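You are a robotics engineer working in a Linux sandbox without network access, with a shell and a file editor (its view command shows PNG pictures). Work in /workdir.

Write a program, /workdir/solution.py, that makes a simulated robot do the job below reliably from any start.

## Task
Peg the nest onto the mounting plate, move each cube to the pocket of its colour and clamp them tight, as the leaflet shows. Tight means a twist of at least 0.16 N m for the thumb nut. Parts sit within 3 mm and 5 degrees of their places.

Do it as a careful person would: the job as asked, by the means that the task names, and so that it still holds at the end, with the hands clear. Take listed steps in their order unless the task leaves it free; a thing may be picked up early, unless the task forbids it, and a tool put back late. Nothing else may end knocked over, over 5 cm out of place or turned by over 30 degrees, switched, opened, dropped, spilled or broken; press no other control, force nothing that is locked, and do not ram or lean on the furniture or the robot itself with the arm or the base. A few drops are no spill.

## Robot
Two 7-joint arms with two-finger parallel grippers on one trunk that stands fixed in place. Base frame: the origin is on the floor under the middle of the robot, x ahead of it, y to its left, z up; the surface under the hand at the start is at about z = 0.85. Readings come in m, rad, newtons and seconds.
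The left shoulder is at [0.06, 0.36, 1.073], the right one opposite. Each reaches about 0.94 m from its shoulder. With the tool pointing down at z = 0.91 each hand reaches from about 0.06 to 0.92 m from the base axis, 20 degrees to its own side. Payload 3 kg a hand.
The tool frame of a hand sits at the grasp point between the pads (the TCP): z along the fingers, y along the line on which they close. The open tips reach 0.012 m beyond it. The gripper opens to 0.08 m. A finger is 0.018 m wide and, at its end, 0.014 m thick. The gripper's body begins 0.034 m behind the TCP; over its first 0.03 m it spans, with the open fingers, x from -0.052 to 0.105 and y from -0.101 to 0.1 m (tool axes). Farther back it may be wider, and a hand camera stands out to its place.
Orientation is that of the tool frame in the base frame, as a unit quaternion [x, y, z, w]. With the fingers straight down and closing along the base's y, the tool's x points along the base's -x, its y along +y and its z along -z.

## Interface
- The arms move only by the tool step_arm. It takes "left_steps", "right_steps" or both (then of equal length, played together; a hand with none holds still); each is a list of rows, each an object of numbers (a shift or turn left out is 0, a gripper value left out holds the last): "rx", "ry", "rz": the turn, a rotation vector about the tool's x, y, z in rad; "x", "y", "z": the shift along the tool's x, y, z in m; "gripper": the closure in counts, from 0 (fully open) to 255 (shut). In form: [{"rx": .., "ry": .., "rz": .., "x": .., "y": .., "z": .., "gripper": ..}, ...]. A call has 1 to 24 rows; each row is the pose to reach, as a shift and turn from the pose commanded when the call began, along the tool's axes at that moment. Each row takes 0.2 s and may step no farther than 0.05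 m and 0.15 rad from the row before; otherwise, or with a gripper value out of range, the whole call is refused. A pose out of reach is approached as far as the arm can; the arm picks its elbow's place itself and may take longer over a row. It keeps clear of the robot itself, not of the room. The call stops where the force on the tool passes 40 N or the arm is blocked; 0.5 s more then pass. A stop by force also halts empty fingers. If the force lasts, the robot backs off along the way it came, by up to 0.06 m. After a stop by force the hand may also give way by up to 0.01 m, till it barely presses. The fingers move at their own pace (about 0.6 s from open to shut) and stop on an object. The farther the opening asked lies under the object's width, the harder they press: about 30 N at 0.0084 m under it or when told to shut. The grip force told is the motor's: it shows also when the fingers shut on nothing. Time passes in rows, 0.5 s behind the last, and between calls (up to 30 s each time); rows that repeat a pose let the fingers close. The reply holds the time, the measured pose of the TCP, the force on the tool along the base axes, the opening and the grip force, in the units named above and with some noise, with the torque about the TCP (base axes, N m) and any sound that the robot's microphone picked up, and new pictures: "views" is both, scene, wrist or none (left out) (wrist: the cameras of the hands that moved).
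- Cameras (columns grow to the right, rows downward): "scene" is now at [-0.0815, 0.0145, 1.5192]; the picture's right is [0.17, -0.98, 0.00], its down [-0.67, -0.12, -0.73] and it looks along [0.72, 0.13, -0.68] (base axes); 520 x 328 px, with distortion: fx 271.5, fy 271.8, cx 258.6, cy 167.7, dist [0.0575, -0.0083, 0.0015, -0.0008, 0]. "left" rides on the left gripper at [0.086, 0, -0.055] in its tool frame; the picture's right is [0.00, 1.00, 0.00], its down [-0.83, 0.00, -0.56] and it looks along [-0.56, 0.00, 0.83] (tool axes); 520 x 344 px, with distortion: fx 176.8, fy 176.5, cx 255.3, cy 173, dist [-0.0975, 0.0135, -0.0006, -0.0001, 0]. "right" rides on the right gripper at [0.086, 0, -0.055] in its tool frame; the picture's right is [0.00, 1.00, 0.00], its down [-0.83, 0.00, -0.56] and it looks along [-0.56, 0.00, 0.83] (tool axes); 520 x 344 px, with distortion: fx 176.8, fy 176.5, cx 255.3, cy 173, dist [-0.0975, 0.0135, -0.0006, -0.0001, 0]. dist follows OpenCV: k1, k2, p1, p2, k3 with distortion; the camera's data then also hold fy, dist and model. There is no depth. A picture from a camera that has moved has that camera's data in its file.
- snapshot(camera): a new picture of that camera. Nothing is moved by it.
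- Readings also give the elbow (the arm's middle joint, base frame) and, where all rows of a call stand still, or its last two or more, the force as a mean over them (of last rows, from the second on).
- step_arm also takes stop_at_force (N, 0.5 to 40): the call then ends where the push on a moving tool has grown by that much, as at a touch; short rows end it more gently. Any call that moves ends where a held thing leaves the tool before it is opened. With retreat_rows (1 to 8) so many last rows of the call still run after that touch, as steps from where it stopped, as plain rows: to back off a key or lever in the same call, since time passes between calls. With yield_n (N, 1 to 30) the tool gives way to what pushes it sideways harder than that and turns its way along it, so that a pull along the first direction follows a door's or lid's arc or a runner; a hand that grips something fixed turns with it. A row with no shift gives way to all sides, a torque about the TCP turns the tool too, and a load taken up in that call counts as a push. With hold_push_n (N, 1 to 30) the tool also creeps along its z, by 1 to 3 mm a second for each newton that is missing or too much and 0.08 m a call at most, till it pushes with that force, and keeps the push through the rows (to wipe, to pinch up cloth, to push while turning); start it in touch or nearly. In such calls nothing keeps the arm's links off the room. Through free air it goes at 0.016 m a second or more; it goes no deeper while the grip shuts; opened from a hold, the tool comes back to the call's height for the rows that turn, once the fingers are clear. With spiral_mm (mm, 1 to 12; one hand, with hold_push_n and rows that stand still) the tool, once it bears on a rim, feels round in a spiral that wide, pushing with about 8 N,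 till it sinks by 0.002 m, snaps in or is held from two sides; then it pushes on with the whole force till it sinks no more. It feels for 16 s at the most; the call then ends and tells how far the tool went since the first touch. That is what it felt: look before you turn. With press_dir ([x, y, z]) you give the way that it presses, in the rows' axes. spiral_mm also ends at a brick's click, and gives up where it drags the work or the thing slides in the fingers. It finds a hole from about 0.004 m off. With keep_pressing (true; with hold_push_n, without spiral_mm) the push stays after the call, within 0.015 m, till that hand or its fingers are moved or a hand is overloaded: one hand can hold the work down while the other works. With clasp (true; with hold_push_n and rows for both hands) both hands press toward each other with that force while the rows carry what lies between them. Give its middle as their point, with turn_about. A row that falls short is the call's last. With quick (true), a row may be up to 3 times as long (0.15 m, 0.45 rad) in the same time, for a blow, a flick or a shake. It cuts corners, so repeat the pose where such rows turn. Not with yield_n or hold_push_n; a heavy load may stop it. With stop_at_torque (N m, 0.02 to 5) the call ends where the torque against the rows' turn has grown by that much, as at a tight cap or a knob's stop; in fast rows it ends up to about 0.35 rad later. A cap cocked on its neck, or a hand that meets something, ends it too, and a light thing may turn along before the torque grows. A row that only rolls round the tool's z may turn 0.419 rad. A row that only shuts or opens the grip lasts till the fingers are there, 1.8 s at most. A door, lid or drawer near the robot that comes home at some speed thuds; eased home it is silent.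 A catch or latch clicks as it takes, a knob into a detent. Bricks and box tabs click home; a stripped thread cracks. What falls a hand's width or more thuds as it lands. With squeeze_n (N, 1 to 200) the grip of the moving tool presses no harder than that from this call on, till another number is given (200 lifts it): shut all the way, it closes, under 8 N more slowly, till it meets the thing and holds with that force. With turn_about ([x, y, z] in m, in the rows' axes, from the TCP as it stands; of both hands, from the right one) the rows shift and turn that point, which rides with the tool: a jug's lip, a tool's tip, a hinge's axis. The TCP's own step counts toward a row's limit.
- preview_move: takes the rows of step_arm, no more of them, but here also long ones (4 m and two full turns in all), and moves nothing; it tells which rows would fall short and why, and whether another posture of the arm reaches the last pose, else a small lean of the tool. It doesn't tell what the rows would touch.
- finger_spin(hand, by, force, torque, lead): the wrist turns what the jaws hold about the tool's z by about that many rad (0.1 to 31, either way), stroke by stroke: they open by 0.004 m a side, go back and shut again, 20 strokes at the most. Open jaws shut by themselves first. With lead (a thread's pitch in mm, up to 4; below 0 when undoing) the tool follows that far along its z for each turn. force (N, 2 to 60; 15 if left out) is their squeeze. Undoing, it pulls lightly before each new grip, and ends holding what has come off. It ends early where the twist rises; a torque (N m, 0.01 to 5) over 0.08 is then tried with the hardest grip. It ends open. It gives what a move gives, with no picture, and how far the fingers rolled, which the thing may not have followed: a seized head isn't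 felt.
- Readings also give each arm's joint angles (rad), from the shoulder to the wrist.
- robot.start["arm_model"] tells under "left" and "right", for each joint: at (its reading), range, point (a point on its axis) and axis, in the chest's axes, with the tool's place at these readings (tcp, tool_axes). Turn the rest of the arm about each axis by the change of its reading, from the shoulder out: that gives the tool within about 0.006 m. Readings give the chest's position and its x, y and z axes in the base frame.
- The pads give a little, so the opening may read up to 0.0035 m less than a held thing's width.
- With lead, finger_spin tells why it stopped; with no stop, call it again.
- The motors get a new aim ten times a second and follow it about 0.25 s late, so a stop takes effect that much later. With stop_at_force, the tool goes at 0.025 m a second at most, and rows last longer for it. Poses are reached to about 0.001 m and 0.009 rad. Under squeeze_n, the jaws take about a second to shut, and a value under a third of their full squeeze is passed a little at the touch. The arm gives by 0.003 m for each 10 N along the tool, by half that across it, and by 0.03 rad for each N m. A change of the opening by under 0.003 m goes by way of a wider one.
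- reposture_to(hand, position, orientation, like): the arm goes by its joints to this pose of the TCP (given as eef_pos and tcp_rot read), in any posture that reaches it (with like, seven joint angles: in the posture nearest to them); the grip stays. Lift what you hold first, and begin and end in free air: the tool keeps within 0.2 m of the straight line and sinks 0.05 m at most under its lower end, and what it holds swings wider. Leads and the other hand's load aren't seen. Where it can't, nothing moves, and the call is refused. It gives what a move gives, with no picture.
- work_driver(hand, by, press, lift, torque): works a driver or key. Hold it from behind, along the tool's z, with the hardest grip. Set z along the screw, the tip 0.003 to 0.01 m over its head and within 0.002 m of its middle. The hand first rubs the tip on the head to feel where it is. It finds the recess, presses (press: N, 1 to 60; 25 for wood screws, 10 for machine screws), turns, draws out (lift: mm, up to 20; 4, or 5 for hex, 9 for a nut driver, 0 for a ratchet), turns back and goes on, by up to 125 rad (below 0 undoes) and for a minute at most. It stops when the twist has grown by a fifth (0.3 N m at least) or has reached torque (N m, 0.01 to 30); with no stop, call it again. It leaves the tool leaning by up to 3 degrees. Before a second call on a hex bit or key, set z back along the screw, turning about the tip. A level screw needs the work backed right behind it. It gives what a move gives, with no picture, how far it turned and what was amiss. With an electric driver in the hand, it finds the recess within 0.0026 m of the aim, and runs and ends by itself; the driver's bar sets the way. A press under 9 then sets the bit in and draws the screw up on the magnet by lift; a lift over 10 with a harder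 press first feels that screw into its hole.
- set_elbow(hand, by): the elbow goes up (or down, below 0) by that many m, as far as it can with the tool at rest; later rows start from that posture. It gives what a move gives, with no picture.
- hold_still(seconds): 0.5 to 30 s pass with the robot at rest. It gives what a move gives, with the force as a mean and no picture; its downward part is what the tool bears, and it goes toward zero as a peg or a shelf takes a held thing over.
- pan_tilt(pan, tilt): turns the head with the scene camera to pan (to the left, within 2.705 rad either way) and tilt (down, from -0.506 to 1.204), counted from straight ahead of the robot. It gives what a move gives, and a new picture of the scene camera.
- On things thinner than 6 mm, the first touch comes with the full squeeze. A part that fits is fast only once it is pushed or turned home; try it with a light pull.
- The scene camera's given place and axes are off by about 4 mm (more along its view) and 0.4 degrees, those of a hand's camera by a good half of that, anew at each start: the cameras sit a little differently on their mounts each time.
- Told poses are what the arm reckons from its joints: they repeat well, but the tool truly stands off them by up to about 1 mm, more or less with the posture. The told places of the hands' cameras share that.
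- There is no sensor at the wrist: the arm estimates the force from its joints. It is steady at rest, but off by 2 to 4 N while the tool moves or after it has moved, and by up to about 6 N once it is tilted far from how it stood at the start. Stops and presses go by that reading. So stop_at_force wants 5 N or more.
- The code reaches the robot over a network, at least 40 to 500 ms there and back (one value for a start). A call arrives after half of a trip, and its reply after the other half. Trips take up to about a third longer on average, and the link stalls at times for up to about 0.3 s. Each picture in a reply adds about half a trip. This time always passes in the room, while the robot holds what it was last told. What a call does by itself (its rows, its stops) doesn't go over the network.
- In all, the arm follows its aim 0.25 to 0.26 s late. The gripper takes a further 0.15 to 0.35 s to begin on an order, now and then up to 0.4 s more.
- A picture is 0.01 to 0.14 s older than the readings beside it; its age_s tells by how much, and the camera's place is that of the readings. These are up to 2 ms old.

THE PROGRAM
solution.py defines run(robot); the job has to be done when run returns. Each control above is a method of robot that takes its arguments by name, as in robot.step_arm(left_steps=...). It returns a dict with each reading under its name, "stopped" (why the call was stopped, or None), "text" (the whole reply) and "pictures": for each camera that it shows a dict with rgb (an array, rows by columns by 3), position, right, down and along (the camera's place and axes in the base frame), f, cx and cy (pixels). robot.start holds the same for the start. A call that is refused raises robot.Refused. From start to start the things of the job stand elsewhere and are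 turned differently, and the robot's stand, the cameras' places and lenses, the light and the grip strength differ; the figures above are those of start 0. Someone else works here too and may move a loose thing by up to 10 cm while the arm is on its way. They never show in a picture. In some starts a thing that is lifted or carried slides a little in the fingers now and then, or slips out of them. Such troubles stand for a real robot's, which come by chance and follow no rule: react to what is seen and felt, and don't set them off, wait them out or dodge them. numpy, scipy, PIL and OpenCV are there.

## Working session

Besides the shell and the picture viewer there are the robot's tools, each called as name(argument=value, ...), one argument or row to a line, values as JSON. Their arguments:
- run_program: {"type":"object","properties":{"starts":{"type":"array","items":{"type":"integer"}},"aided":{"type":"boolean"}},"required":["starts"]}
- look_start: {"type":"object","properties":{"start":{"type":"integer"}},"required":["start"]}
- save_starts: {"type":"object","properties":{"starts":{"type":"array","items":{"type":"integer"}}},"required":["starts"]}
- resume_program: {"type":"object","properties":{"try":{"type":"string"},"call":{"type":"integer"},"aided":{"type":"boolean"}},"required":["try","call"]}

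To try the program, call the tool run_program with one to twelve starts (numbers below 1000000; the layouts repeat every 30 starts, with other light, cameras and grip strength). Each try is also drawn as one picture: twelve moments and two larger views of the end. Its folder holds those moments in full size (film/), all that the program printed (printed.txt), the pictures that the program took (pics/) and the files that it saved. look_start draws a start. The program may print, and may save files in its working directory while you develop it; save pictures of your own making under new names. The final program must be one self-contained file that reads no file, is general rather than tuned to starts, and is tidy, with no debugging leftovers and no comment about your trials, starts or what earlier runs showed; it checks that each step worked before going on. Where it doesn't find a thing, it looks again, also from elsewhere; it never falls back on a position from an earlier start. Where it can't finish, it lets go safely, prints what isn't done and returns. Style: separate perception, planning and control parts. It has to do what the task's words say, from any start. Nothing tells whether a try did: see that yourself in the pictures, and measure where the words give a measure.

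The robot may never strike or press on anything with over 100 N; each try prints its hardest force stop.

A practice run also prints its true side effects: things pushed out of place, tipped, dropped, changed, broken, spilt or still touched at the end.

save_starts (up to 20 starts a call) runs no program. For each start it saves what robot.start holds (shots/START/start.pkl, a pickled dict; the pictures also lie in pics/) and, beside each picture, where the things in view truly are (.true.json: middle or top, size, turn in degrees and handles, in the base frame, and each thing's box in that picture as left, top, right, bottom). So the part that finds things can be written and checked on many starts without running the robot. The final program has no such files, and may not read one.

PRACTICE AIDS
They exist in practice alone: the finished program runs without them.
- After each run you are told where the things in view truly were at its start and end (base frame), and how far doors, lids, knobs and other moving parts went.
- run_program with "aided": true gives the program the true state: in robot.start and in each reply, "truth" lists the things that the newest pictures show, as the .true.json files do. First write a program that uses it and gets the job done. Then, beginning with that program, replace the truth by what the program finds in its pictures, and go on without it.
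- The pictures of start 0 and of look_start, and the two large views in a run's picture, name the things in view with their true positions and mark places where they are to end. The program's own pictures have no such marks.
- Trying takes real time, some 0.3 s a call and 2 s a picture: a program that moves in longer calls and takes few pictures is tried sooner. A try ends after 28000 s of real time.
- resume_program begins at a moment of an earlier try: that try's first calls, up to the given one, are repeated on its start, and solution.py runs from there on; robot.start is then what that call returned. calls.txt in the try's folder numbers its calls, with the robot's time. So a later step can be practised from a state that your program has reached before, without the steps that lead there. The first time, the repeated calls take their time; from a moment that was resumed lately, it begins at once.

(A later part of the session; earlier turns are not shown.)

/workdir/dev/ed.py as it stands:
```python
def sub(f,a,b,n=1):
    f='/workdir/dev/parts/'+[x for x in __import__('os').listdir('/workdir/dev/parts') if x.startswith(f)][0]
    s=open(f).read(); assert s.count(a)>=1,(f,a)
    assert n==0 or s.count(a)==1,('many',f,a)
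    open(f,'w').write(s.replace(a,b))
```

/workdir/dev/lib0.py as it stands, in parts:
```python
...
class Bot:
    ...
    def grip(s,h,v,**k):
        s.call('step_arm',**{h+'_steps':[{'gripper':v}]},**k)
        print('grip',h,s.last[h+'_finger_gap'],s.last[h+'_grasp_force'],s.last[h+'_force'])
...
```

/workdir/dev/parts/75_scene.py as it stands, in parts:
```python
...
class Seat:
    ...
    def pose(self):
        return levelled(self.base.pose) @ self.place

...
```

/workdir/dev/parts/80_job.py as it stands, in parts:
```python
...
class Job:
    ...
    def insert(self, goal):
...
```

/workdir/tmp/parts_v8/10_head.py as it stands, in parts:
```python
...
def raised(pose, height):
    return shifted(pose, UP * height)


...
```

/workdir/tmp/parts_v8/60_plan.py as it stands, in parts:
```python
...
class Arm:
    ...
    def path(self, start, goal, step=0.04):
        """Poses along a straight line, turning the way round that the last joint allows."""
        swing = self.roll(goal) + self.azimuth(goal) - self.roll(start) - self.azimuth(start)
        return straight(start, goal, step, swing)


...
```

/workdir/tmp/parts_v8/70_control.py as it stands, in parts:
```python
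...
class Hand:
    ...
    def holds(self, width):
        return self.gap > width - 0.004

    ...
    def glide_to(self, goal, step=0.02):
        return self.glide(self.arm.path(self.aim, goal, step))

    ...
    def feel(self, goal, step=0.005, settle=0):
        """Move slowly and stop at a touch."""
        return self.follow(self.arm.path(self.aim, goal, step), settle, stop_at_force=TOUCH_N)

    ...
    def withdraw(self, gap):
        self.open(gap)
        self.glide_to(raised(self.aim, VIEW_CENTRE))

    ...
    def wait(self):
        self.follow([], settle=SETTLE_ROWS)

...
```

```bash
cd /workdir && sh dev/build.sh final && wc -l solution.py && cat dev/parts/80_job.py
```

```text
1904 solution.py
# --------------------------------------------------------------------------
# The job
# --------------------------------------------------------------------------

MOST_MOVES, MOST_SETBACKS, MOST_KNOCKS, MOST_SQUARINGS = 60, 12, 3, 3
TIGHT_NM = 0.16
FAIR_SKEW, MOST_SKEW = math.radians(3), math.radians(5)
SPIN_HEIGHT = 0.021     # of the TCP over the clamp's hub, which the finger tips must not reach as a spin sinks them
# The tool's places for a view of the table: ahead of the robot, and out to the arm's own side.
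POSTS = ((0.45, 0.48), (0.62, 0.22), (0.45, 0.1), (0.68, 0.45), (0.35, 0.3))


@dataclass
class Load:
    """A thing in a hand."""
    hand: Hand
    thing: Thing
    grip: Grip
    held: np.ndarray    # its pose in the tool's frame
    seat: Seat          # None if it is only to be moved aside
    chances: int        # how often it may still be tried at its seat with this grasp

    @property
    def pose(self):
        return self.hand.pose @ self.held

    @property
    def hold(self):
        return inverse(self.held)

    @property
    def plumb(self):
        """Whether the thing stands upright under a tool that points about straight down."""
        return self.held[2, 2] < -math.cos(MOST_FITTING_LEAN)


class Job:
    def __init__(self, robot):
        self.scene = Scene()
        self.hands = {arm: Hand(robot, arm) for arm in ARMS}
        self.load = None
        self.knocks = self.squarings = 0
        self.skew = 0.0     # of the clamp on the post
        self.tight = False

    # Moving about

    def travel(self, hand, goal, gap=None):
        """Go to a pose once the other hand has made room."""
        for other in self.hands.values():
            if other is not hand and flat_distance(other.pose, other.arm.post(*POSTS[0])) > 0.05:
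                self.park(other)
        self.go(hand, goal, gap)

    def go(self, hand, goal, gap=None):
        """Go to a pose over everything that is in the way."""
        carried = placed(self.load.thing.part.hull, self.load.held) if self.load and self.load.hand is hand else []
        widest = max(hand.gap, gap or 0)
        poses = route(hand.arm, hand.aim, goal, widest, carried, self.scene.hulls(), self.scene.backdrop)
        if poses is None:
            raise Trouble("there is no free way for the %s hand" % hand.side)
        if not hand.glide(poses, None if gap is None else closure(gap)):
            reason = hand.reply["stopped"] or "out of reach"
            if "force" in reason:
                self.knocks += 1
                hand.glide_to(raised(hand.aim, 0.04))
            raise Trouble("the %s hand did not arrive (%s)" % (hand.side, reason))

    def park(self, hand):
        self.go(hand, hand.arm.post(*POSTS[0]))

    # Looking

    def view_from(self, arm, tool, gap=FULL_GAP):
        self.travel(self.hands[arm], tool, gap)
        return self.hands[arm].look()

    def survey(self):
        """Find the plate and whatever else shows from above."""
        scene, views = self.scene, []
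        for post in POSTS:
            views = [self.view_from(arm, arm.post(*post)) for arm in ARMS] + views
            if len(views) > 2 and any(scene.search(scene.plate, view) for view in views):
                break
        else:
            raise Trouble("the mounting plate is not to be seen")
        for thing in [scene.tray] + scene.parts:
            side = 1 if thing in scene.cubes else 0
            any(scene.search(thing, view) for view in views[side::2] + views[1 - side::2])
        return True

    def calibrate(self, arm):
        """Set a hand's camera right by views of the plate; the first hand also places the plate."""
        plate, hand, views, poses = self.scene.plate, self.hands[arm], [], []
        for yaw, pitch in ((-1.2, 0), (0, 0), (0, 0.3), (1.0, 0), (2.3, 0)):
            tool = viewpoint(arm, plate.pose[:3, 3], -arm.sign * yaw, 0.19, self.scene.obstacles(), pitch)
            if tool is not None:
                view = self.view_from(arm, tool)
                if matches := find(PLATE, view, around(plate.pose, 0.12), others=self.scene.screens(plate)):
                    views.append(view)
                    poses.append(max(matches, key=lambda match: match.quality).pose)
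        if len(views) < 2:
            raise Trouble("the %s camera does not make out the mounting plate" % hand.side)
        correction, seen = calibrate(views, poses)
        if not any(other.correction.any() for other in self.hands.values()):
            plate.put(seen)
        hand.adjust(correction, plate.pose[:3, 3] - seen[:3, 3])
        return True

    def hunt(self, thing):
        """Look for a thing round where it was last, and then all over the table, till two views bear it out."""
        scene, near, doubtful = self.scene, [], []
        if thing.pose is not None:
            near = lookouts(ARMS, upright(*thing.pose[:2, 3], TABLE_Z), 0.3, scene.obstacles())[:3]
        for arm, tool in near + [(arm, arm.post(*post)) for post in POSTS for arm in ARMS]:
            view = self.view_from(arm, tool)
            if sightings := scene.sightings(thing, view):
                best = max(sightings, key=lambda s: s.quality - any(flat_distance(s.pose, d) < 0.02 for d in doubtful))
                thing.put(best.pose, best.part)
                views = (self.view_from(*look) for look in second_looks(view, best.pose, scene.obstacles()))
                if any(scene.locate(thing, sightings, [view, second]) for second in views):
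                    return
                thing.known = False
                doubtful.append(best.pose)
        raise Trouble("the %s is not to be seen" % thing.part.name)

    def approach(self, thing, grasp):
        """Look at a thing from the side and then from over its grasp, and measure it; gives the views."""
        scene, planned, views = self.scene, thing.pose, []
        hover = backed_off(planned @ grasp.hold, VIEW_CENTRE)
        aside = [tool for _, tool in lookouts([grasp.arm], planned, 0.2, scene.obstacles())
                 if 0.8 < abs(wrap(yaw_of(tool @ TOOL_DOWN) - yaw_of(hover @ TOOL_DOWN))) < 2.2]
        for tool in aside[:1] + [hover]:
            view = self.view_from(grasp.arm, tool, grasp.opening)
            views.append(view)
            scene.follow_up(view)
            if flat_distance(thing.pose, planned) > 0.02:
                raise Trouble("the %s is not where it was" % thing.part.name)
        if not (scene.measure(thing, views) or scene.measure(thing, views[-1:])):
            thing.known = False
            raise Trouble("the %s is not where it was" % thing.part.name)
        return views

    def check_load(self):
        """See how the thing lies in the fingers now."""
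        load, hand = self.load, self.load.hand
        view = hand.look()
        pose = fit_in_hand(load.thing.part, load.pose, view, hand.pose)
        if pose is None:
            raise Trouble("the %s does not lie in the fingers as it should" % load.thing.part.name)
        load.held = inverse(hand.pose) @ pose
        return view

    # Choosing

    def plan(self, thing, seat, arms=ARMS, without=None):
        """A grasp that brings a thing to its seat or nearer to it; without a seat, out of the way."""
        obstacles = self.scene.obstacles(thing, without)
        fits = seat and thing.part is seat.part
        grasp = plan_fitting(arms, thing.part, thing.pose, seat.pose, seat.hover, obstacles) if fits else None
        return grasp or plan_relay(arms, thing.part, thing.pose, self.spots(thing, seat, obstacles), obstacles)

    def access(self, thing):
        """The best grasp on the clamp or the nut as they sit on the post."""
        obstacles = self.scene.obstacles(thing, self.scene.nut)
        options = [grasp for arm in ARMS for grasp in grasps(arm, thing.part, levelled(thing.pose), obstacles)]
        if not options:
            raise Trouble("there is no way to get at the %s" % thing.part.name)
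        return min(options, key=lambda grasp: grasp.cost)

    def spots(self, thing, seat, obstacles):
        plate = self.scene.plate.pose
        return free_spots(thing.part, thing.pose, plate, seat.pose if seat else plate, obstacles)

    def choose(self, seat):
        """The thing to take next, its grasp and its seat: one for this seat, or else one that is in its way."""
        loose, strays = [thing for thing in self.scene.loose if thing.known], self.scene.strays()
        for stray in strays:
            if not seat.wants(stray) and (grasp := self.plan(stray, None)):
                return stray, grasp, None
        things = strays or list(filter(seat.wants, loose))
        options = [(thing, grasp, seat) for thing in filter(seat.wants, things) if (grasp := self.plan(thing, seat))]
        if options:
            return min(options, key=lambda option: option[1].cost)
        for other in self.hindrances(things, loose):
            if grasp := self.plan(other, None):
                return other, grasp, None
        for thing in things:
            thing.known, thing.hemmed_in = False, True
        raise Trouble("there is no way to take the %s" % things[0].part.name)

    def hindrances(self, things, loose):
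        """What may keep the fingers from some things: a neighbour, or what was last put on the fixture."""
        for thing, other in itertools.product(things, loose):
            if (other is not thing and flat_distance(thing.pose, other.pose) < 0.25
                    and self.plan(thing, None, without=other)):
                yield other
        if any(stray.hemmed_in for stray in self.scene.strays()):
            yield from [seat.thing for seat in self.scene.seats[1:] if seat.thing is not None][-1:]

    # Handling

    def reach_for(self, thing, grasp):
        """Bring the open fingers down round a thing that was just measured."""
        hand, tool = self.hands[grasp.arm], thing.pose @ grasp.hold
        self.travel(hand, backed_off(tool, VIEW_CENTRE), grasp.opening)
        if hand.glide_to(backed_off(tool, 0.045)) and hand.feel(tool, settle=SETTLE_ROWS):
            return
        if np.linalg.norm((hand.pose - tool)[:3, 3]) > 0.004:
            hand.glide_to(backed_off(tool, VIEW_CENTRE))
            raise Trouble("the fingers met something beside the %s" % thing.part.name)
        hand.glide_to(raised(hand.aim, 0.002))

    def pick(self, thing, grasp, seat):
        hand, grip = self.hands[grasp.arm], grasp.grip
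        self.reach_for(thing, grasp)
        hand.shut()
        square = hand.gap < grip.width + 0.0015
        if not (hand.holds(grip.width) and (square or grip.most_skew)):
            hand.open(grasp.opening)
            hand.glide_to(backed_off(hand.aim, VIEW_CENTRE))
            raise Trouble("the fingers did not close on the %s as they should" % thing.part.name)
        held = inverse(hand.pose) @ thing.pose @ grasp.hold @ grasp.held
        self.load = Load(hand, thing, grip, held, seat, 2 if seat and square else 0)
        thing.known = thing.hemmed_in = False

    def pinch(self, thing, roll=0.0):
        """Shut the fingers on a thing on the post, roll them by an angle and let go again."""
        grasp = self.access(thing)
        hand = self.hands[grasp.arm]
        self.reach_for(thing, grasp)
        hand.shut()
        hand.roll(roll)
        hand.withdraw(grasp.opening)

    def let_go(self, gap):
        load, self.load = self.load, None
        load.thing.put(levelled(load.pose))
        load.hand.withdraw(gap)

    def deliver(self):
        """Fit the thing in the hand if its grasp allows that, else set it down for a better one."""
        load, seat = self.load, self.load.seat
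        load.chances -= 1
        if load.chances >= 0 and load.plumb and load.thing.part is UPTURNED_NUT:
            self.hand_over()
        elif load.chances >= 0 and (goal := self.landing(alike(seat.part, seat.pose))) is not None:
            self.insert(goal)
        elif load.chances >= -2:
            self.set_down()
        else:
            self.lower_load()

    def landing(self, goals):
        load, seat = self.load, self.load.seat
        if load.plumb and load.thing.part is seat.part:
            return best_landing(load.hand.arm, seat.part, load.hold, goals, seat.hover, self.scene.obstacles())
        return None

    def hand_over(self):
        """Turn the upturned nut over by passing it to the other hand, face to face."""
        load, grip = self.load, GRIPS[NUT]
        giver, taker = sorted(self.hands.values(), key=lambda hand: hand is not load.hand)
        ways = {hand: hand.arm.meeting(hand is giver) for hand in (giver, taker)}
        self.go(giver, ways[giver][0])
        self.go(taker, ways[taker][0], grip.openings[0])
        try:
            if not all(hand.tip_to(pose) for hand, pose in ((taker, ways[taker][1]), (giver, ways[giver][2]))):
                raise Trouble("the hands did not come to face each other")
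            self.check_load()
            nut = load.pose @ UPTURNED
            tool = frame(transform(nut, UP * grip.heights[0]), ways[taker][2][:3, :3])
            taker.tip_to(backed_off(tool, 0.04))
            if not taker.follow(straight(taker.aim, tool, 0.004), SETTLE_ROWS, stop_at_force=TOUCH_N):
                raise Trouble("the hands met before the nut was between the fingers")
            taker.shut()
            if not taker.holds(grip.width):
                raise Trouble("the other hand missed the nut")
            giver.open(grip.openings[0])
            load.thing.part = NUT
            self.load = Load(taker, load.thing, grip, inverse(upright(z=grip.heights[0]) @ TOOL_DOWN), load.seat, 2)
        finally:
            for hand in sorted(ways, key=lambda hand: hand is self.load.hand):
                if hand is not self.load.hand:
                    hand.open(grip.openings[0])
                hand.tip_to(ways[hand][1], 0.015)
                hand.tip_to(ways[hand][0])

    def set_down(self):
        load, hand, part = self.load, self.load.hand, self.load.thing.part
        obstacles = self.scene.obstacles()
        spots = self.spots(load.thing, load.seat, obstacles)
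        goal = resting_place(hand.arm, part, load.pose, load.hold, spots, obstacles)
        if goal is None:
            raise Trouble("there is no room to set the %s down" % part.name)
        self.travel(hand, raised(goal, 0.03) @ load.hold)
        with contextlib.suppress(Trouble):
            self.check_load()
        if hand.feel(raised(goal, 0.008) @ load.hold):
            hand.feel(raised(goal, -0.006) @ load.hold, 0.0015)
        self.require_load()
        self.let_go(load.grip.openings[0])

    def lower_load(self):
        """Put the thing in the hand down on whatever lies right under it."""
        load = self.load
        load.hand.feel(raised(load.hand.aim, TABLE_Z - load.pose[2, 3]))
        self.let_go(load.grip.openings[0])

    def insert(self, goal):
        load, hand, seat = self.load, self.load.hand, self.load.seat
        place = inverse(seat.pose) @ goal
        self.travel(hand, raised(goal, seat.hover) @ load.hold)
        view = self.check_load()
        self.scene.line_up(seat.base, view, placed(seat.part.solids, load.pose))
        goal = self.landing([seat.pose @ place])
        if goal is None:
            raise Trouble("the %s has shifted in the fingers" % seat.part.name)
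        tool = goal @ load.hold
        if hand.glide_to(raised(tool, seat.depth + 0.005), 0.012):
            hand.feel(raised(tool, -0.003), 0.0015)
        self.require_load()
        if hand.pose[2, 3] - tool[2, 3] > 0.004:
            hand.feel_for_hole()
            self.require_load()
        if hand.pose[2, 3] - tool[2, 3] > 0.004:
            hand.glide_to(raised(hand.aim, tool[2, 3] + seat.hover - hand.aim[2, 3]), 0.01)
            raise Trouble("the %s does not go in" % seat.part.name)
        self.let_go(load.grip.width + 0.006)
        match = fit(seat.part, goal, [hand.look()], SEATED_POSE, others=self.scene.screens(load.thing))
        load.thing.pose, load.thing.known = match.pose, match.quality >= CONFIRMED

    def require_load(self):
        if not self.load.hand.holds(self.load.grip.width):
            raise Trouble("the %s has slipped out of the fingers" % self.load.thing.part.name)

    def recover(self):
        """After trouble: note a thing that has left the fingers, and rise clear of it."""
        if self.load:
            hand, thing = self.load.hand, self.load.thing
            hand.wait()
            if not hand.holds(self.load.grip.width):
                thing.pose, self.load = self.load.pose, None
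                hand.glide_to(raised(hand.aim, 0.06))

    def keep_trying(self, step, *arguments):
        """Repeat a step till it tells that it is done, unless trouble follows on trouble."""
        setbacks = 0
        for _ in range(MOST_MOVES):
            try:
                if step(*arguments):
                    return
                setbacks = 0
            except Trouble as trouble:
                self.recover()
                setbacks += 1
                if setbacks >= MOST_SETBACKS or self.knocks >= MOST_KNOCKS:
                    raise
                print("Trying again:", trouble)
        raise Trouble("too many moves")

    # The steps

    def fetch(self, seat):
        """Take up a seat's part or what is in its way, unless a look shows the seat to be filled."""
        scene = self.scene
        for thing in scene.loose:
            if not thing.known and (seat.wants(thing) or thing.pose is not None):
                self.hunt(thing)
        if not scene.fill(seat):
            thing, grasp, goal = self.choose(seat)
            self.approach(thing, grasp)
            if not scene.fill(seat) and (grasp := self.plan(thing, goal, [grasp.arm])):
                self.pick(thing, grasp, goal)

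    def inspect(self, grasp):
        """Measure the nut on the stud and the clamp under it; whether the clamp is to be set square."""
        scene, (clamp_seat, nut_seat) = self.scene, self.scene.seats[-2:]
        views = self.approach(scene.nut, grasp)
        if not scene.fill(nut_seat):
            raise Trouble("the thumb nut is not on the stud")
        self.skew = scene.skew(clamp_seat, views)
        return self.skew > FAIR_SKEW and self.squarings < MOST_SQUARINGS

    def square_clamp(self):
        """Shut the fingers on the clamp's hub, which turns it back; a tight nut is eased off first."""
        self.squarings += 1
        if self.tight:
            self.tight = False
            self.pinch(self.scene.nut, -1.5)
        self.pinch(self.scene.clamp)

    def spin_down(self, grasp):
        """Screw the nut down onto the clamp; the twist that it then bears."""
        hand, nut, home = self.hands[grasp.arm], self.scene.nut, self.scene.clamp.pose[2, 3] + HUB_HEIGHT
        self.reach_for(nut, grasp)
        start = hand.aim
        for _ in range(4):
            if hand.aim[2, 3] < home + SPIN_HEIGHT:
                hand.tip_to(raised(hand.aim, home + SPIN_HEIGHT - hand.aim[2, 3]))
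            if hand.spin():
                break
        hand.open(grasp.opening)
        hand.unwind(0.7)
        twist = hand.wring() if flat_distance(hand.pose, start) < 0.004 else 0.0
        hand.withdraw(grasp.opening)
        nut.put(raised(nut.pose, home - nut.pose[2, 3]))
        nut.threaded = twist > TIGHT_NM
        return twist

    def tighten(self):
        """Make the nut tight on a square clamp, and check both; whether that is done."""
        scene, grasp = self.scene, self.access(self.scene.nut)
        if self.inspect(grasp):
            self.square_clamp()
            return False
        twist = self.spin_down(grasp)
        askew = self.inspect(grasp)
        play = scene.nut.pose[2, 3] - scene.clamp.pose[2, 3] - HUB_HEIGHT
        print("The thumb nut bears a twist of %.2f N m and stands %.1f mm over the clamp, which is %.1f degrees askew."
              % (twist, 1000 * play, math.degrees(self.skew)))
        self.tight = twist > TIGHT_NM and play < 0.003
        return self.tight and not askew

    def advance(self):
        """Make the next move toward the finished fixture; whether it is finished."""
        if self.load is None:
            seat = self.scene.vacancy()
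            if seat is None:
                return self.tighten()
            self.fetch(seat)
        if self.load is not None:
            self.deliver()
        return False

    def finish(self):
        """Leave the hands empty and clear, and tell what is not done."""
        for release in (self.set_down, self.lower_load):
            with contextlib.suppress(Trouble):
                if self.load:
                    release()
        for hand in self.hands.values():
            with contextlib.suppress(Trouble):
                self.park(hand)
        self.scene.vacancy()
        undone = ["the %s is not in place" % seat.part.name for seat in self.scene.seats if seat.thing is None]
        undone += [] if self.skew < MOST_SKEW else ["the cross clamp sits askew"]
        undone += [] if self.tight else ["the thumb nut is not tight"]
        print("Not done: %s." % "; ".join(undone) if undone else "The fixture is built and clamped tight.")

    def run(self):
        try:
            self.keep_trying(self.survey)
            for arm in reversed(ARMS):
                self.keep_trying(self.calibrate, arm)
            self.keep_trying(self.advance)
        except Trouble as trouble:
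            print("Giving up:", trouble)
        finally:
            self.finish()


def run(robot):
    Job(robot).run()
```

```bash
cd /workdir && cat dev/parts/70_control.py && cat dev/x_sq.py && cat dev/build.sh && cat dev/ed.py
```

```text
# --------------------------------------------------------------------------
# Control
# --------------------------------------------------------------------------

MAX_ROWS, SETTLE_ROWS = 24, 3
SHUT = 255
TOUCH_N = 8.0


class Trouble(Exception):
    """A step failed in a way that calls for a fresh look and another try."""


def closure(gap):
    return int(np.clip(round(SHUT * (1 - gap / FULL_GAP)), 0, SHUT))


def rows_to(start, poses):
    """Rows that take the tool from one pose through others."""
    steps = (inverse(start) @ pose for pose in poses)
    return [dict(zip(("x", "y", "z", "rx", "ry", "rz"), map(float, (*step[:3, 3], *turn_vector(step[:3, :3])))))
            for step in steps]


class Hand:
    """One arm with its gripper and camera."""

    def __init__(self, robot, arm):
        self.robot, self.arm, self.side = robot, arm, arm.side
        self.reply = robot.start
        self.correction = np.zeros(6)   # of the camera's mount
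        self.bias = np.zeros(3)         # makes the places that the two arms reckon agree
        self.aim = self.pose            # the pose last commanded, from which rows count

    @property
    def pose(self):
        rotation = Rotation.from_quat(self.reply[self.side + "_tcp_rot"]).as_matrix()
        return frame(self.reply[self.side + "_eef_pos"] + self.bias, rotation)

    @property
    def gap(self):
        return self.reply[self.side + "_finger_gap"]

    @property
    def twist(self):
        return self.reply[self.side + "_torque"][2]

    def adjust(self, correction, shift):
        self.correction, self.bias, self.aim = correction, self.bias + shift, shifted(self.aim, shift)

    def holds(self, width):
        return self.gap > width - 0.004

    def look(self):
        picture = self.robot.snapshot(camera=self.side)["pictures"][self.side]
        return View(picture, self.correction, self.bias, placed(finger_solids(self.gap) + HAND_BODY[:1], self.pose))

    def _order(self, control, **arguments):
        try:
            self.reply = control(**arguments)
        except self.robot.Refused as refusal:
            raise Trouble("the robot refused a move: %s" % refusal) from refusal

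    def follow(self, poses, settle=0, gripper=None, **options):
        """Go through the poses; False if the call was stopped or the last pose was missed."""
        poses = list(poses) or [self.aim]
        poses += poses[-1:] * settle
        while poses:
            count = len(poses) if len(poses) <= MAX_ROWS else min(MAX_ROWS, len(poses) - settle - 1)
            rows = rows_to(self.aim, poses[:count])
            if gripper is not None:
                rows[0]["gripper"] = gripper
            self._order(self.robot.step_arm, **{self.side + "_steps": rows}, **options)
            self.aim, poses = poses[count - 1], poses[count:]
            if self.reply["stopped"] or np.linalg.norm((self.aim - self.pose)[:3, 3]) > 0.008:
                self.aim = self.pose
                return False
        return True

    def glide(self, poses, gripper=None):
        """Go through free air and come to rest; there the measured pose tells what is commanded."""
        arrived = self.follow(poses, SETTLE_ROWS, gripper)
        error = inverse(self.aim) @ self.pose
        if np.linalg.norm(error[:3, 3]) > 0.0007 or np.linalg.norm(turn_vector(error[:3, :3])) > 0.004:
            self.aim = self.pose
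        return arrived

    def glide_to(self, goal, step=0.02):
        return self.glide(self.arm.path(self.aim, goal, step))

    def tip_to(self, goal, step=0.03):
        """Glide with the least turn, for poses in which the tool does not point down."""
        return self.glide(straight(self.aim, goal, step))

    def feel(self, goal, step=0.005, settle=0):
        """Move slowly and stop at a touch."""
        return self.follow(self.arm.path(self.aim, goal, step), settle, stop_at_force=TOUCH_N)

    def open(self, gap):
        self.follow([], settle=2, gripper=closure(gap))

    def withdraw(self, gap):
        self.open(gap)
        self.glide_to(raised(self.aim, VIEW_CENTRE))

    def shut(self):
        self.follow([], gripper=SHUT)

    def wait(self):
        self.follow([], settle=SETTLE_ROWS)

    def feel_for_hole(self):
        """Push down and feel round in a spiral till the held part sinks."""
        down = (-self.pose[2, :3]).tolist()
        self._order(self.robot.step_arm, **{self.side + "_steps": [{"z": 0.0}] * 5},
                    hold_push_n=10, spiral_mm=5, press_dir=down)
        self.aim = self.pose

    def spin(self):
        """Screw on what lies between the fingers; True once it has stopped the fingers."""
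        self._order(self.robot.finger_spin, hand=self.side, by=31, force=25, torque=0.25, lead=THREAD_PITCH_MM)
        self.aim = self.pose
        return bool(self.reply["stopped"])

    def roll(self, by):
        self.glide(self.aim @ upright(yaw=yaw) for yaw in np.linspace(0, by, math.ceil(abs(by) / 0.14) + 1))

    def unwind(self, beyond):
        """Roll back, the way that undoes a screw, to an angle beyond the last joint's middle; raise the elbow."""
        middle = np.mean(self.robot.start["arm_model"][self.side]["range"][-1])
        self.roll(self.arm.sign * (self.reply[self.side + "_joint angles"][-1] - middle) - beyond)
        self._order(self.robot.set_elbow, hand=self.side, by=0.2)

    def _twist_after(self, step):
        self.follow([self.aim @ upright(yaw=step)])
        return self.twist

    def wring(self):
        """Turn a knurled nut on with the hardest grip; the twist at which the pads slip, or 0 if it follows them.

        Pads that slip round the nut are forced apart by each corner of its rim, and there they twist hardest.
        """
        idle = np.mean([self._twist_after(0.03) for _ in range(6)])
        self.shut()
        twists, gaps = [], []
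        for count in range(36):
            twists.append(self._twist_after(0.06) - idle)
            gaps.append(self.gap)
            if count > 18 and gaps[-1] - min(gaps[-4:]) > 0.00055:
                return float(np.mean(sorted(twists)[-4:]))
        return 0.0



_init=Job.__init__
def _init2(self,robot):
    _init(self,robot); s=self.scene
    s.plate.put(upright(0.615,0.0485,0.865,0.0)); s.tray.put(upright(0.66,0.361,0.85,0.0))
    for seat in s.seats:
        t=next(t for t in s.loose if t.part is seat.part); t.put(seat.pose); s.fill(seat)
    s.nut.put(upright(0.615,0.0485,0.941)); self.tight=True
Job.__init__=_init2
Job.survey=lambda self: True
Job.calibrate=lambda self,arm: True
_insp=Job.inspect
def _insp2(self,grasp):
    r=_insp(self,grasp)
    _print('inspect skew %.1f'%math.degrees(self.skew),[(t['name'],t['centre'],t.get('yaw')) for t in _truth[0] if t['name'] in('cross clamp','thumb nut')]); return r
Job.inspect=_insp2
#!/bin/sh
cd /workdir
if [ "$1" = final ]; then cat dev/parts/*.py > solution.py; else cat dev/parts/*.py dev/trace.py $1 > solution.py; fi
python3 -m py_compile solution.py
def sub(f,a,b,n=1):
    f='/workdir/dev/parts/'+[x for x in __import__('os').listdir('/workdir/dev/parts') if x.startswith(f)][0]
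    s=open(f).read(); assert s.count(a)>=1,(f,a)
    assert n==0 or s.count(a)==1,('many',f,a)
    open(f,'w').write(s.replace(a,b))
```

```bash
cd /workdir && python3 - <<'E'
import sys; sys.path.insert(0,'dev')
from ed import sub
sub('80','''        """After trouble: note a thing that has left the fingers, and rise clear of it."""
        if self.load:
            hand, thing = self.load.hand, self.load.thing
            hand.wait()
            if not hand.holds(self.load.grip.width):
                thing.pose, self.load = self.load.pose, None
                hand.glide_to(raised(hand.aim, 0.06))
''','''        """After trouble: note a thing that has left the grip, and free whatever the fingers shut on instead."""
        load = self.load
        if load is None:
            return
        load.hand.wait()
        if not load.hand.holds(load.grip.width):
            if not load.hand.empty:
                load.hand.feel(raised(load.hand.aim, TABLE_Z - load.pose[2, 3]))
            load.thing.pose, self.load = load.pose, None
            load.hand.withdraw(load.grip.width + 0.006)
''')
sub('70','''    @property
    def twist(self):''','''    @property
    def empty(self):
        """Whether shut fingers have nothing between them."""
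        return self.gap < 0.003

    @property
    def twist(self):''')
E
cat dev/parts/75_scene.py; cat dev/trace.py; cat dev/mkresume.py; grep -n "GRIPS" -A14 dev/parts/60_plan.py | head -60
```

```text
# --------------------------------------------------------------------------
# What is known about the table
# --------------------------------------------------------------------------

# The levels over the table on which a dropped thing may lie, and the room that work on the fixture takes.
FIXTURE_LIFTS = PLATE_HEIGHT + np.array([0, POCKET_Z, RIM_Z, CLAMP_Z, CLAMP_Z + HUB_HEIGHT, STUD_Z - STUD_LEAD_IN])
FIXTURE_ROOM = [box(0.165, 0.165, (0, 0.2))]


@dataclass(eq=False)
class Thing:
    part: Part
    pose: np.ndarray = None     # where it is, or else where it was last
    known: bool = False
    seated: bool = False
    hemmed_in: bool = False     # whether no grasp was found for it as it lies
    threaded: bool = False      # whether a twist has shown it to be on the stud, which leaves only its height open

    def put(self, pose, stance=None):
        self.part, self.pose, self.known = stance or self.part, pose, True


@dataclass(eq=False)
class Seat:
    """Where a part goes."""
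    part: Part
    base: Thing
    place: np.ndarray   # in the base's frame
    depth: float        # how far the part goes down between other parts
    thing: Thing = None

    @property
    def pose(self):
        return levelled(self.base.pose) @ self.place

    @property
    def hover(self):
        """The height from which the part is lined up."""
        return self.depth + 0.04

    def wants(self, thing):
        return kind(thing.part) is self.part

    def takes(self, thing):
        """Whether a thing sits here as it should."""
        if thing.part is not self.part or not thing.known:
            return False
        error = inverse(self.pose) @ thing.pose
        aside, height = np.linalg.norm(error[:2, 3]), error[2, 3]
        if thing.part is NUT:
            return aside < 0.006 and HUB_HEIGHT - self.place[2, 3] - 0.004 < height < 0.004 and tilt_of(error) < 0.2
        return (aside < 0.003 and abs(height) < 0.004 and tilt_of(error) < 0.07
                and abs(wrap(yaw_of(error), self.part.period)) < 0.08)


class Scene:
    """The places of all things, kept up to date from views."""

    def __init__(self):
        self.plate, self.tray, self.nest, self.clamp, self.nut = map(Thing, (PLATE, TRAY, NEST, CLAMP, NUT))
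        self.cubes = [Thing(CUBES[colour]) for colour, _, _ in POCKETS]
        self.parts = [self.nest, *self.cubes, self.clamp, self.nut]
        self.things = [self.plate, self.tray] + self.parts
        self.seats = [Seat(NEST, self.plate, upright(), PEG_LENGTH)]
        self.seats += [Seat(CUBES[colour], self.nest, upright(i * POCKET_OFFSET, j * POCKET_OFFSET, POCKET_Z),
                            RIM_Z - POCKET_Z) for colour, i, j in POCKETS]
        self.seats += [Seat(CLAMP, self.nest, upright(z=CLAMP_Z, yaw=QUARTER / 2), STUD_Z - CLAMP_Z),
                       Seat(NUT, self.clamp, upright(z=STUD_Z - STUD_LEAD_IN - CLAMP_Z), STUD_LEAD_IN)]

    @property
    def loose(self):
        return [thing for thing in self.parts if not thing.seated]

    def _known(self, left_out):
        return [thing for thing in self.things if thing.known and thing not in left_out]

    @property
    def backdrop(self):
        return placed(BACKDROP, self.plate.pose) if self.plate.known else []

    def hulls(self, *left_out):
        return [solid for thing in self._known(left_out) for solid in placed(thing.part.hull, thing.pose)]

    def obstacles(self, *left_out):
        return self.backdrop + self.hulls(*left_out)

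    def screens(self, thing):
        """What may hide a thing from a camera."""
        return self.obstacles(thing, self.plate, self.tray, self.nest)

    def strays(self):
        """Loose things that lie on the fixture, the highest first."""
        room = placed(FIXTURE_ROOM, self.plate.pose)
        things = [t for t in self.loose if t.known and clearance(placed(t.part.hull, t.pose), room) < 0]
        return sorted(things, key=lambda thing: -thing.pose[2, 3])

    def _matches(self, thing, view, area, lift=0.0, askew=False):
        """Where a view shows a thing; places that others of its kind take do not count."""
        taken = [other.pose for other in self._known([thing]) if other.part is thing.part]
        return [match for match in find(kind(thing.part), view, area, lift, self.screens(thing), askew)
                if all(np.linalg.norm((match.pose - pose)[:3, 3]) > 0.035 for pose in taken)]

    def search(self, thing, view, area=WORK_AREA):
        """Look for a thing that lies flat in an area of the table."""
        matches = self._matches(thing, view, area)
        if matches:
            best = max(matches, key=lambda match: match.quality)
            thing.put(best.pose, best.part)
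        return bool(matches)

    def sightings(self, thing, view):
        """Where a thing that has dropped may lie, on the table or on the fixture; one view leaves the level open."""
        levels = [(WORK_AREA, 0.0)] + [(around(self.plate.pose, 0.16), lift) for lift in FIXTURE_LIFTS]
        return [match for area, lift in levels for match in self._matches(thing, view, area, lift, True)]

    def locate(self, thing, sightings, views):
        """Measure a thing at that one of its sightings which the last view bears out best."""
        screens = self.screens(thing)
        best = max(sightings, key=lambda s: s.quality * (0.1 + colour_share(s.part, s.pose, views[-1:], screens)))
        thing.put(best.pose, best.part)
        return self.measure(thing, views)

    def confirm(self, thing, view):
        """Whether a view shows a thing about where it was; its pose is refined."""
        match = fit(thing.part, thing.pose, [view], SEARCHES[thing.part].freedom, 6.0, others=self.screens(thing))
        if match.quality >= CONFIRMED:
            thing.put(match.pose)
        return match.quality >= CONFIRMED

    def measure(self, thing, views):
        """Take a thing's stance, height and tilt as well, from near views; the last of them must still show it."""
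        screens = self.screens(thing)
        match = (fit_nut if thing.part in NUTS else fit_freely)(thing.part, thing.pose, views, others=screens)
        last = fit(match.part, match.pose, views[-1:], IN_PLACE, 2.0, others=screens)
        if min(match.quality, last.quality) < CONFIRMED:
            return False
        if thing.threaded and flat_distance(match.pose, self.nest.pose) < 0.01:
            thing.put(upright(*self.nest.pose[:2, 3], match.pose[2, 3], yaw_of(thing.pose)), NUT)
        else:
            flat = tilt_of(match.pose) < (0.2 if match.part in NUTS else 0.03)
            thing.put(levelled(match.pose) if flat else match.pose, match.part)
        self._measure_tray(thing, views)
        return True

    def _measure_tray(self, thing, views):
        """Place the tray better where its rim may be in the way of fingers that take a thing."""
        tray = self.tray
        if tray.known and clearance(placed(thing.part.hull, thing.pose), placed(TRAY.hull, tray.pose)) < 0.04:
            match = fit_from(SHIFTS, TRAY, tray.pose, views, NEARBY, 0.6, others=self.screens(tray), lit=False)
            if match.quality > 0.5:
                tray.put(match.pose)

    def follow_up(self, view):
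        """Keep track of loose things near a camera, which someone may have moved."""
        for thing in self.loose:
            if (thing.known and np.linalg.norm(thing.pose[:3, 3] - view.eye) < 0.35
                    and view.sees(thing.pose[None, :3, 3]).all() and not self.confirm(thing, view)):
                self.search(thing, view, around(thing.pose, 0.18))

    def line_up(self, base, view, screens):
        """Refine the pose of what a part is about to go onto, by as much as a view shows of it."""
        if base is not self.plate:
            match = fit(base.part, base.pose, [view], IN_PLACE, 4.0, others=self.screens(base) + screens)
            if match.quality >= CONFIRMED:
                base.put(match.pose)

    def skew(self, seat, views):
        """By how much a seated part has turned within the play of its seat."""
        match = fit(seat.part, seat.pose, views, SEATED_POSE, 7.0, others=self.screens(seat.thing), lit=False)
        return abs(yaw_of(inverse(seat.pose) @ match.pose))

    def fill(self, seat):
        """Whether a seat has its part; such a part is placed better by the seat than by a picture."""
        if seat.thing is not None and not seat.takes(seat.thing):
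            seat.thing.seated, seat.thing = False, None
        for thing in self.loose:
            if seat.thing is None and seat.takes(thing):
                seat.thing, thing.seated = thing, True
                thing.put(levelled(thing.pose) if thing.part is NUT else seat.pose)
        return seat.thing is not None

    def vacancy(self):
        """The first seat that lacks its part; None if all are filled."""
        return next((seat for seat in self.seats if not self.fill(seat)), None)




# ---- development tracing ----
import pickle as _pk, time as _time, traceback as _tb
np.set_printoptions(precision=4, suppress=True, linewidth=200)
_log = open('log.txt', 'w', buffering=1)
def L(*a): print(*a, file=_log)
def _p(T): return '(%.4f %.4f %.4f y%.1f t%.1f)' % (*T[:3, 3], math.degrees(yaw_of(T)), math.degrees(tilt_of(T)))
_N = [0]; _truth = [[]]
_NAMES = {'cube nest': NEST, 'cross clamp': CLAMP, 'thumb nut': NUT, 'blue cube': CUBES['blue'], 'red cube': CUBES['red'], 'white cube': CUBES['white'], 'nest kit tray': TRAY}
class _Robot:
    def __init__(s, r): s._r = r; s.start = r.start; s.Refused = r.Refused; s.last = r.start
    def __getattr__(s, name):
        def call(**k):
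            _N[0] += 1
            short = {a: (b if not a.endswith('_steps') else '%d rows, last %s' % (len(b), {c: round(v, 4) for c, v in b[-1].items() if abs(v) > 5e-5}) + (' g%s' % b[0]['gripper'] if 'gripper' in b[0] else '')) for a, b in k.items()}
            try: r = getattr(s._r, name)(**k)
            except s.Refused as e:
                L('#%d' % _N[0], name, short, 'REFUSED', e); raise
            side = k.get('hand') or k.get('camera') or ('left' if 'left_steps' in k else 'right')
            L('#%d' % _N[0], name, short)
            if name == 'snapshot':
                _truth[0] = r.get('truth') or []
                _pk.dump(dict(pic=r['pictures'][side], truth=_truth[0], last={a: b for a, b in s.last.items() if a != 'pictures'}), open('%03d.pkl' % _N[0], 'wb'))
            elif name == 'preview_move': L('     ', r['text'])
            else:
                s.last = r
                extra = [l for l in r['text'].split('\n') if not l.startswith(('left', 'right', 'chest', 'head', 'time_s', 'truth')) and l.strip()]
                L('      t%.1f' % r['time_s'], np.array(r[side + '_eef_pos']), 'F', r[side + '_force'], 'T', r[side + '_torque'], 'gap', r[side + '_finger_gap'], r[side + '_grasp_force'], ' | '.join(extra)[:600])
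            return r
        return call
def _vs_truth(m):
    ts = [t for t in _truth[0] if _NAMES.get(t['name']) is kind(m.part)]
    if not ts: return ''
    mid = {NEST: 0.0425, CLAMP: 0.01, NUT: 0.008, UPTURNED_NUT: 0.008, TRAY: 0.007}.get(m.part, 0.025)
    c = transform(m.pose, [0, 0, mid] if m.part is not NUT_ON_RIM else [-0.0026, 0, 0.0135]); t = min(ts, key=lambda t: np.linalg.norm(c - t['centre']))
    return 'err %s dyaw %.1f truetilt %s' % (((c - t['centre']) * 1000).round(1), math.degrees(wrap(yaw_of(m.pose) - math.radians(t['yaw'] + 90), m.part.period)), t['tilt'])
_fit, _fit_from, _find, _quiet = fit, fit_from, find, [0]
def _show(m, guess, views, freedom, tag=''):
    if not _quiet[0]: L('   fit', m.part.name + {UPTURNED_NUT: '/UP', NUT_ON_RIM: '/RIM'}.get(m.part, ''), _p(m.pose), 'd', ((m.pose - guess)[:3, 3] * 1000).round(1), 'q %.2f/%.2f n%d' % (m.support, m.colour, m.count), {id(IN_HAND): 'inhand', id(IN_PLACE): 'inplace', id(SEATED_POSE): 'seated', id(ANY_POSE): 'any', id(NUT_POSE): 'any'}.get(id(freedom), ''), tag, 'v%d' % len(views), _vs_truth(m))
def fit(part, guess, views, freedom, *a, **k):
    m = _fit(part, guess, views, freedom, *a, **k); _show(m, guess, views, freedom); return m
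def fit_from(starts, part, guess, views, freedom, *a, **k):
    _quiet[0] += 1; m = _fit_from(starts, part, guess, views, freedom, *a, **k); _quiet[0] -= 1
    _show(m, guess, views, freedom, 'multi'); return m
def find(part, view, *a, **k):
    _quiet[0] += 1; ms = _find(part, view, *a, **k); _quiet[0] -= 1
    for m in ms: _show(m, m.pose, [view], None, 'found')
    if not ms: L('   nofind', part.name)
    return ms
_pick = Job.pick
def _pk2(self, thing, grasp, seat):
    L('PICK', thing.part.name + {UPTURNED_NUT: '/UP', NUT_ON_RIM: '/RIM'}.get(thing.part, ''), _p(thing.pose), grasp.arm.side, 'lean %.2f settle %s open %.3f cost %.1f' % (tilt_of(grasp.hold @ TOOL_DOWN), turn_vector((grasp.hold @ grasp.held)[:3, :3]).round(2), grasp.opening, grasp.cost), grasp.hold[:3, 3]); return _pick(self, thing, grasp, seat)
Job.pick = _pk2
_lg = Job.let_go
def _lg2(self, gap):
    l = self.load
    L('LETGO', l.thing.part.name, _p(l.pose), 'vs seat', ((l.pose - l.seat.pose)[:3, 3] * 1000).round(1) if l.seat else None); return _lg(self, gap)
Job.let_go = _lg2
_cal = calibrate
def calibrate(views, poses):
    r = _cal(views, poses); L('   calib', len(views), r[0], _p(r[1])); return r
_follow = Hand.follow
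def _f(self, *a, **k):
    r = _follow(self, *a, **k); d = self.pose[:3, 3] - self.aim[:3, 3]
    L('         off', (d * 1000).round(1), np.degrees(turn_vector(self.pose[:3, :3] @ self.aim[:3, :3].T)).round(2)); return r
Hand.follow = _f
_print = print
def print(*a, **k):
    if 'file' in k or not a[0].startswith('Trying'): _print(*a, **k)
    if 'file' not in k: _print('PRINT #%d' % _N[0], *a, file=_log)
_run = run
def run(robot):
    try: _run(_Robot(robot))
    except Exception:
        L(_tb.format_exc()); _print(_tb.format_exc()[-600:])
_fit_nut = fit_nut
def fit_nut(stance, guess, views, **k):
    _quiet[0] += 1; m = _fit_nut(stance, guess, views, **k); _quiet[0] -= 1
    _show(m, guess, views, NUT_POSE, 'nutfit'); return m
"""usage: mkresume.py RUN CALL : writes dev/x_res.py, which restores the job's state at that call."""
import sys,re,pickle,glob,math,os
import numpy as np
run,call=sys.argv[1],int(sys.argv[2])
prior=sys.argv[3] if len(sys.argv)>3 else run     # the run that holds the calibration
d='/workdir/runs/'+run
cal=[];n=0;seated=[]
for l in open('/workdir/runs/'+prior+'/log.txt'):
    m=re.match(r"#(\d+) ",l)
    if m: n=int(m.group(1))
    if l.startswith('   calib'):
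        cal.append(([float(x) for x in re.search(r'\[(.*?)\]',l).group(1).split()],[float(x) for x in re.search(r'\((\S+) (\S+) (\S+) y(\S+)',l).groups()]))
truth={}
for f in sorted(glob.glob(d+'/[0-9]*.pkl')):
    if int(os.path.basename(f)[:3])>call: break
    ts=pickle.load(open(f,'rb'))['truth']
    for name in {t['name'] for t in ts}:
        same=[t for t in ts if t['name']==name and 'yaw' in t]
        if name=='blue cube' and len(same)<2: continue
        if same: truth[name]=[(t['centre'],t['yaw']) for t in same]
open('/workdir/dev/x_res.py','w').write(f'''
_CAL={cal!r}
_TR={truth!r}
_init=Job.__init__
def _init2(self,robot):
    _init(self,robot); s=self.scene
    s.plate.put(upright(*_CAL[0][1][:3],math.radians(_CAL[0][1][3])))
    for arm,(c,p) in zip(reversed(ARMS),_CAL):
        self.hands[arm].adjust(np.array(c),s.plate.pose[:3,3]-p[:3])
    for t in [s.tray]+s.parts:
        name=[k for k,v in _NAMES.items() if v is t.part][0]
        if _TR.get(name):
            c,yaw=_TR[name].pop()
            mid={{NEST:0.0425,CLAMP:0.01,NUT:0.008,TRAY:0.007}}.get(t.part,0.025)
            t.put(upright(c[0],c[1],c[2]-mid,math.radians(yaw+90)))
    for seat in s.seats:
        if not s.fill(seat): break
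    L('RESUME',[seat.thing is not None for seat in s.seats])
Job.__init__=_init2
Job.survey=lambda self: True
Job.calibrate=lambda self,arm: True
''')
198:GRIPS = {
199-    NEST: Grip(POST_WIDTH, (0.065,), QUARTER * (np.arange(4) + 0.5), (0.05, 0.03)),
200-    CLAMP: Grip(HUB_WIDTH, (0.0225, 0.025), QUARTER * np.arange(4), (0.06, 0.044)),
201-    NUT: Grip(NUT_WIDTH, (0.016, 0.019, 0.0215, 0.024), ALL_ROUND, NUT_OPENINGS),
202-    UPTURNED_NUT: Grip(NUT_WIDTH, (0.0142, 0.0165), ALL_ROUND, NUT_OPENINGS, spare=BY_ITS_BOSS),
203-    NUT_ON_RIM: Grip(NUT_WIDTH, (0.017, 0.02), QUARTER * np.array([0, 2]), NUT_OPENINGS,
204-                     most_skew=0.3, topple=-0.7, spare=BY_ITS_FACES),
205-    **{part: Grip(CUBE_SIZE, (0.046,), QUARTER * np.arange(4), (FULL_GAP, 0.068, 0.056), 0.021, 0.4)
206-       for part in CUBES.values()},
207-}
208-
209-
210-@dataclass(frozen=True)
211-class Grasp:
212-    arm: Arm
--
222:    grip, below = grip or GRIPS[part], [TABLE] + placed(part.hull, pose)
223-    waist = upright(z=grip.heights[0] - TIP_REACH / 2)
224-    squared = (levelled(pose @ waist) @ inverse(waist) if stretch.level else pose) @ upright(yaw=stretch.skew)
225-    for yaw, side in itertools.product(grip.yaws, (-1, 1) if stretch.lean else (0,)):
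226-        options, leaning = [], frame((-side * stretch.inset, 0, 0), turn((0, side * stretch.lean, 0)))
227-        for (rank, height), opening in itertools.product(enumerate(grip.heights), grip.openings):
228-            tool = squared @ upright(z=height, yaw=yaw) @ TOOL_DOWN @ leaning
229-            stations = [tool, backed_off(tool, 0.025), backed_off(tool, VIEW_CENTRE), raised(tool, 0.03)]
230-            if arm.reaches(*stations) and clearance(arm.solids(tool, opening), below) > GRASP_ROOM:
231-                room = min(clearance(arm.solids(station, opening), obstacles) for station in stations)
232-                if min(room, clearance(placed(jaw_sweep(opening, grip.width), tool), obstacles)) > GRASP_ROOM:
233-                    cost = 0.01 / min(room, (opening - grip.width) / 2, 0.015) + 0.5 * rank + strain(arm, tool)
234-                    held = frame(rotation=turn((0, grip.topple, 0))) @ inverse(tool) @ squared
235-                    options.append(Grasp(arm, grip, inverse(pose) @ tool, held, opening, cost))
236-        if options:
--
253:    gap = GRIPS[part].width + 0.006
254-    for goal in goals:
255-        tool = goal @ hold
256-        if arm.reaches(tool, raised(tool, height)) and clearance(arm.solids(tool, gap), [TABLE]) > -GRASP_ROOM:
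257-            room = min(clearance(arm.solids(raised(tool, up), gap), obstacles) for up in (0, 0.02, height))
258-            if room > least_room:
259-                yield strain(arm, tool) + 0.004 / (np.clip(room, 0, 0.01) + 0.004), goal
260-
261-
262-def best_landing(arm, part, hold, goals, height, obstacles):
263-    """The best goal for a part that is in the fingers already and may just brush by; None if there is none."""
264-    options = landings(arm, part, hold, goals, height, obstacles, -0.002)
265-    return min(options, key=lambda landing: landing[0], default=(None, None))[1]
266-
267-
--
289:    grips = filter(None, (GRIPS[part], GRIPS[part].spare))
290-    ways = [(grip, stretch) for grip in grips for stretch in grip.stretches(tilt_of(pose) > 0.05)]
291-    for rank, way in enumerate(ways):
292-        options = [grasp for arm in arms for grasp in grasps(arm, part, pose, obstacles, *way)]
293-        for grasp in sorted(options, key=lambda grasp: grasp.cost):
294-            if resting_place(grasp.arm, part, pose, inverse(grasp.held), spots, obstacles) is not None:
295-                return replace(grasp, cost=grasp.cost + 10 + 0.2 * rank)
296-    return None
297-
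298-
299-def free_spots(part, pose, plate, seat, obstacles):
300-    """Roomy places on the table from which an arm gets a part to its seat, the nearest first."""
```

```bash
cd /workdir && ls runs/046_start221 && sed -n 125,150p runs/046_start221/calls.txt | cut -c1-260 && cat runs/046_start221/printed.txt | head -40
```

```text
calls.txt
film
film.png
pics
printed.txt
solution.py
125 253.7 s snapshot
126 258.2 s step_arm
127 262.0 s step_arm
128 262.0 s snapshot
129 265.1 s step_arm
130 265.1 s snapshot
131 268.1 s step_arm
132 269.6 s step_arm
133 272.6 s step_arm
134 274.3 s step_arm
135 278.9 s step_arm
136 278.9 s snapshot
137 283.7 s step_arm
138 289.1 s step_arm
139 290.6 s step_arm
140 291.9 s step_arm
141 293.7 s step_arm
142 298.6 s step_arm
143 299.9 s step_arm
144 303.7 s step_arm
145 303.8 s snapshot
146 306.7 s step_arm
147 306.8 s snapshot
148 311.1 s step_arm
149 311.2 s snapshot
150 315.9 s step_arm
Trying again: the cross clamp has slipped out of the fingers
Trying again: the cross clamp is not to be seen
Trying again: the cross clamp is not to be seen
Trying again: the cross clamp is not to be seen
Trying again: the cross clamp is not to be seen
Trying again: the cross clamp is not to be seen
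Trying again: the cross clamp is not to be seen
Trying again: the cross clamp is not to be seen
Trying again: the cross clamp is not to be seen
Trying again: the cross clamp is not to be seen
Trying again: the cross clamp is not to be seen
Giving up: the cross clamp is not to be seen
Not done: the cross clamp is not in place; the thumb nut is not in place; the thumb nut is not tight.
```

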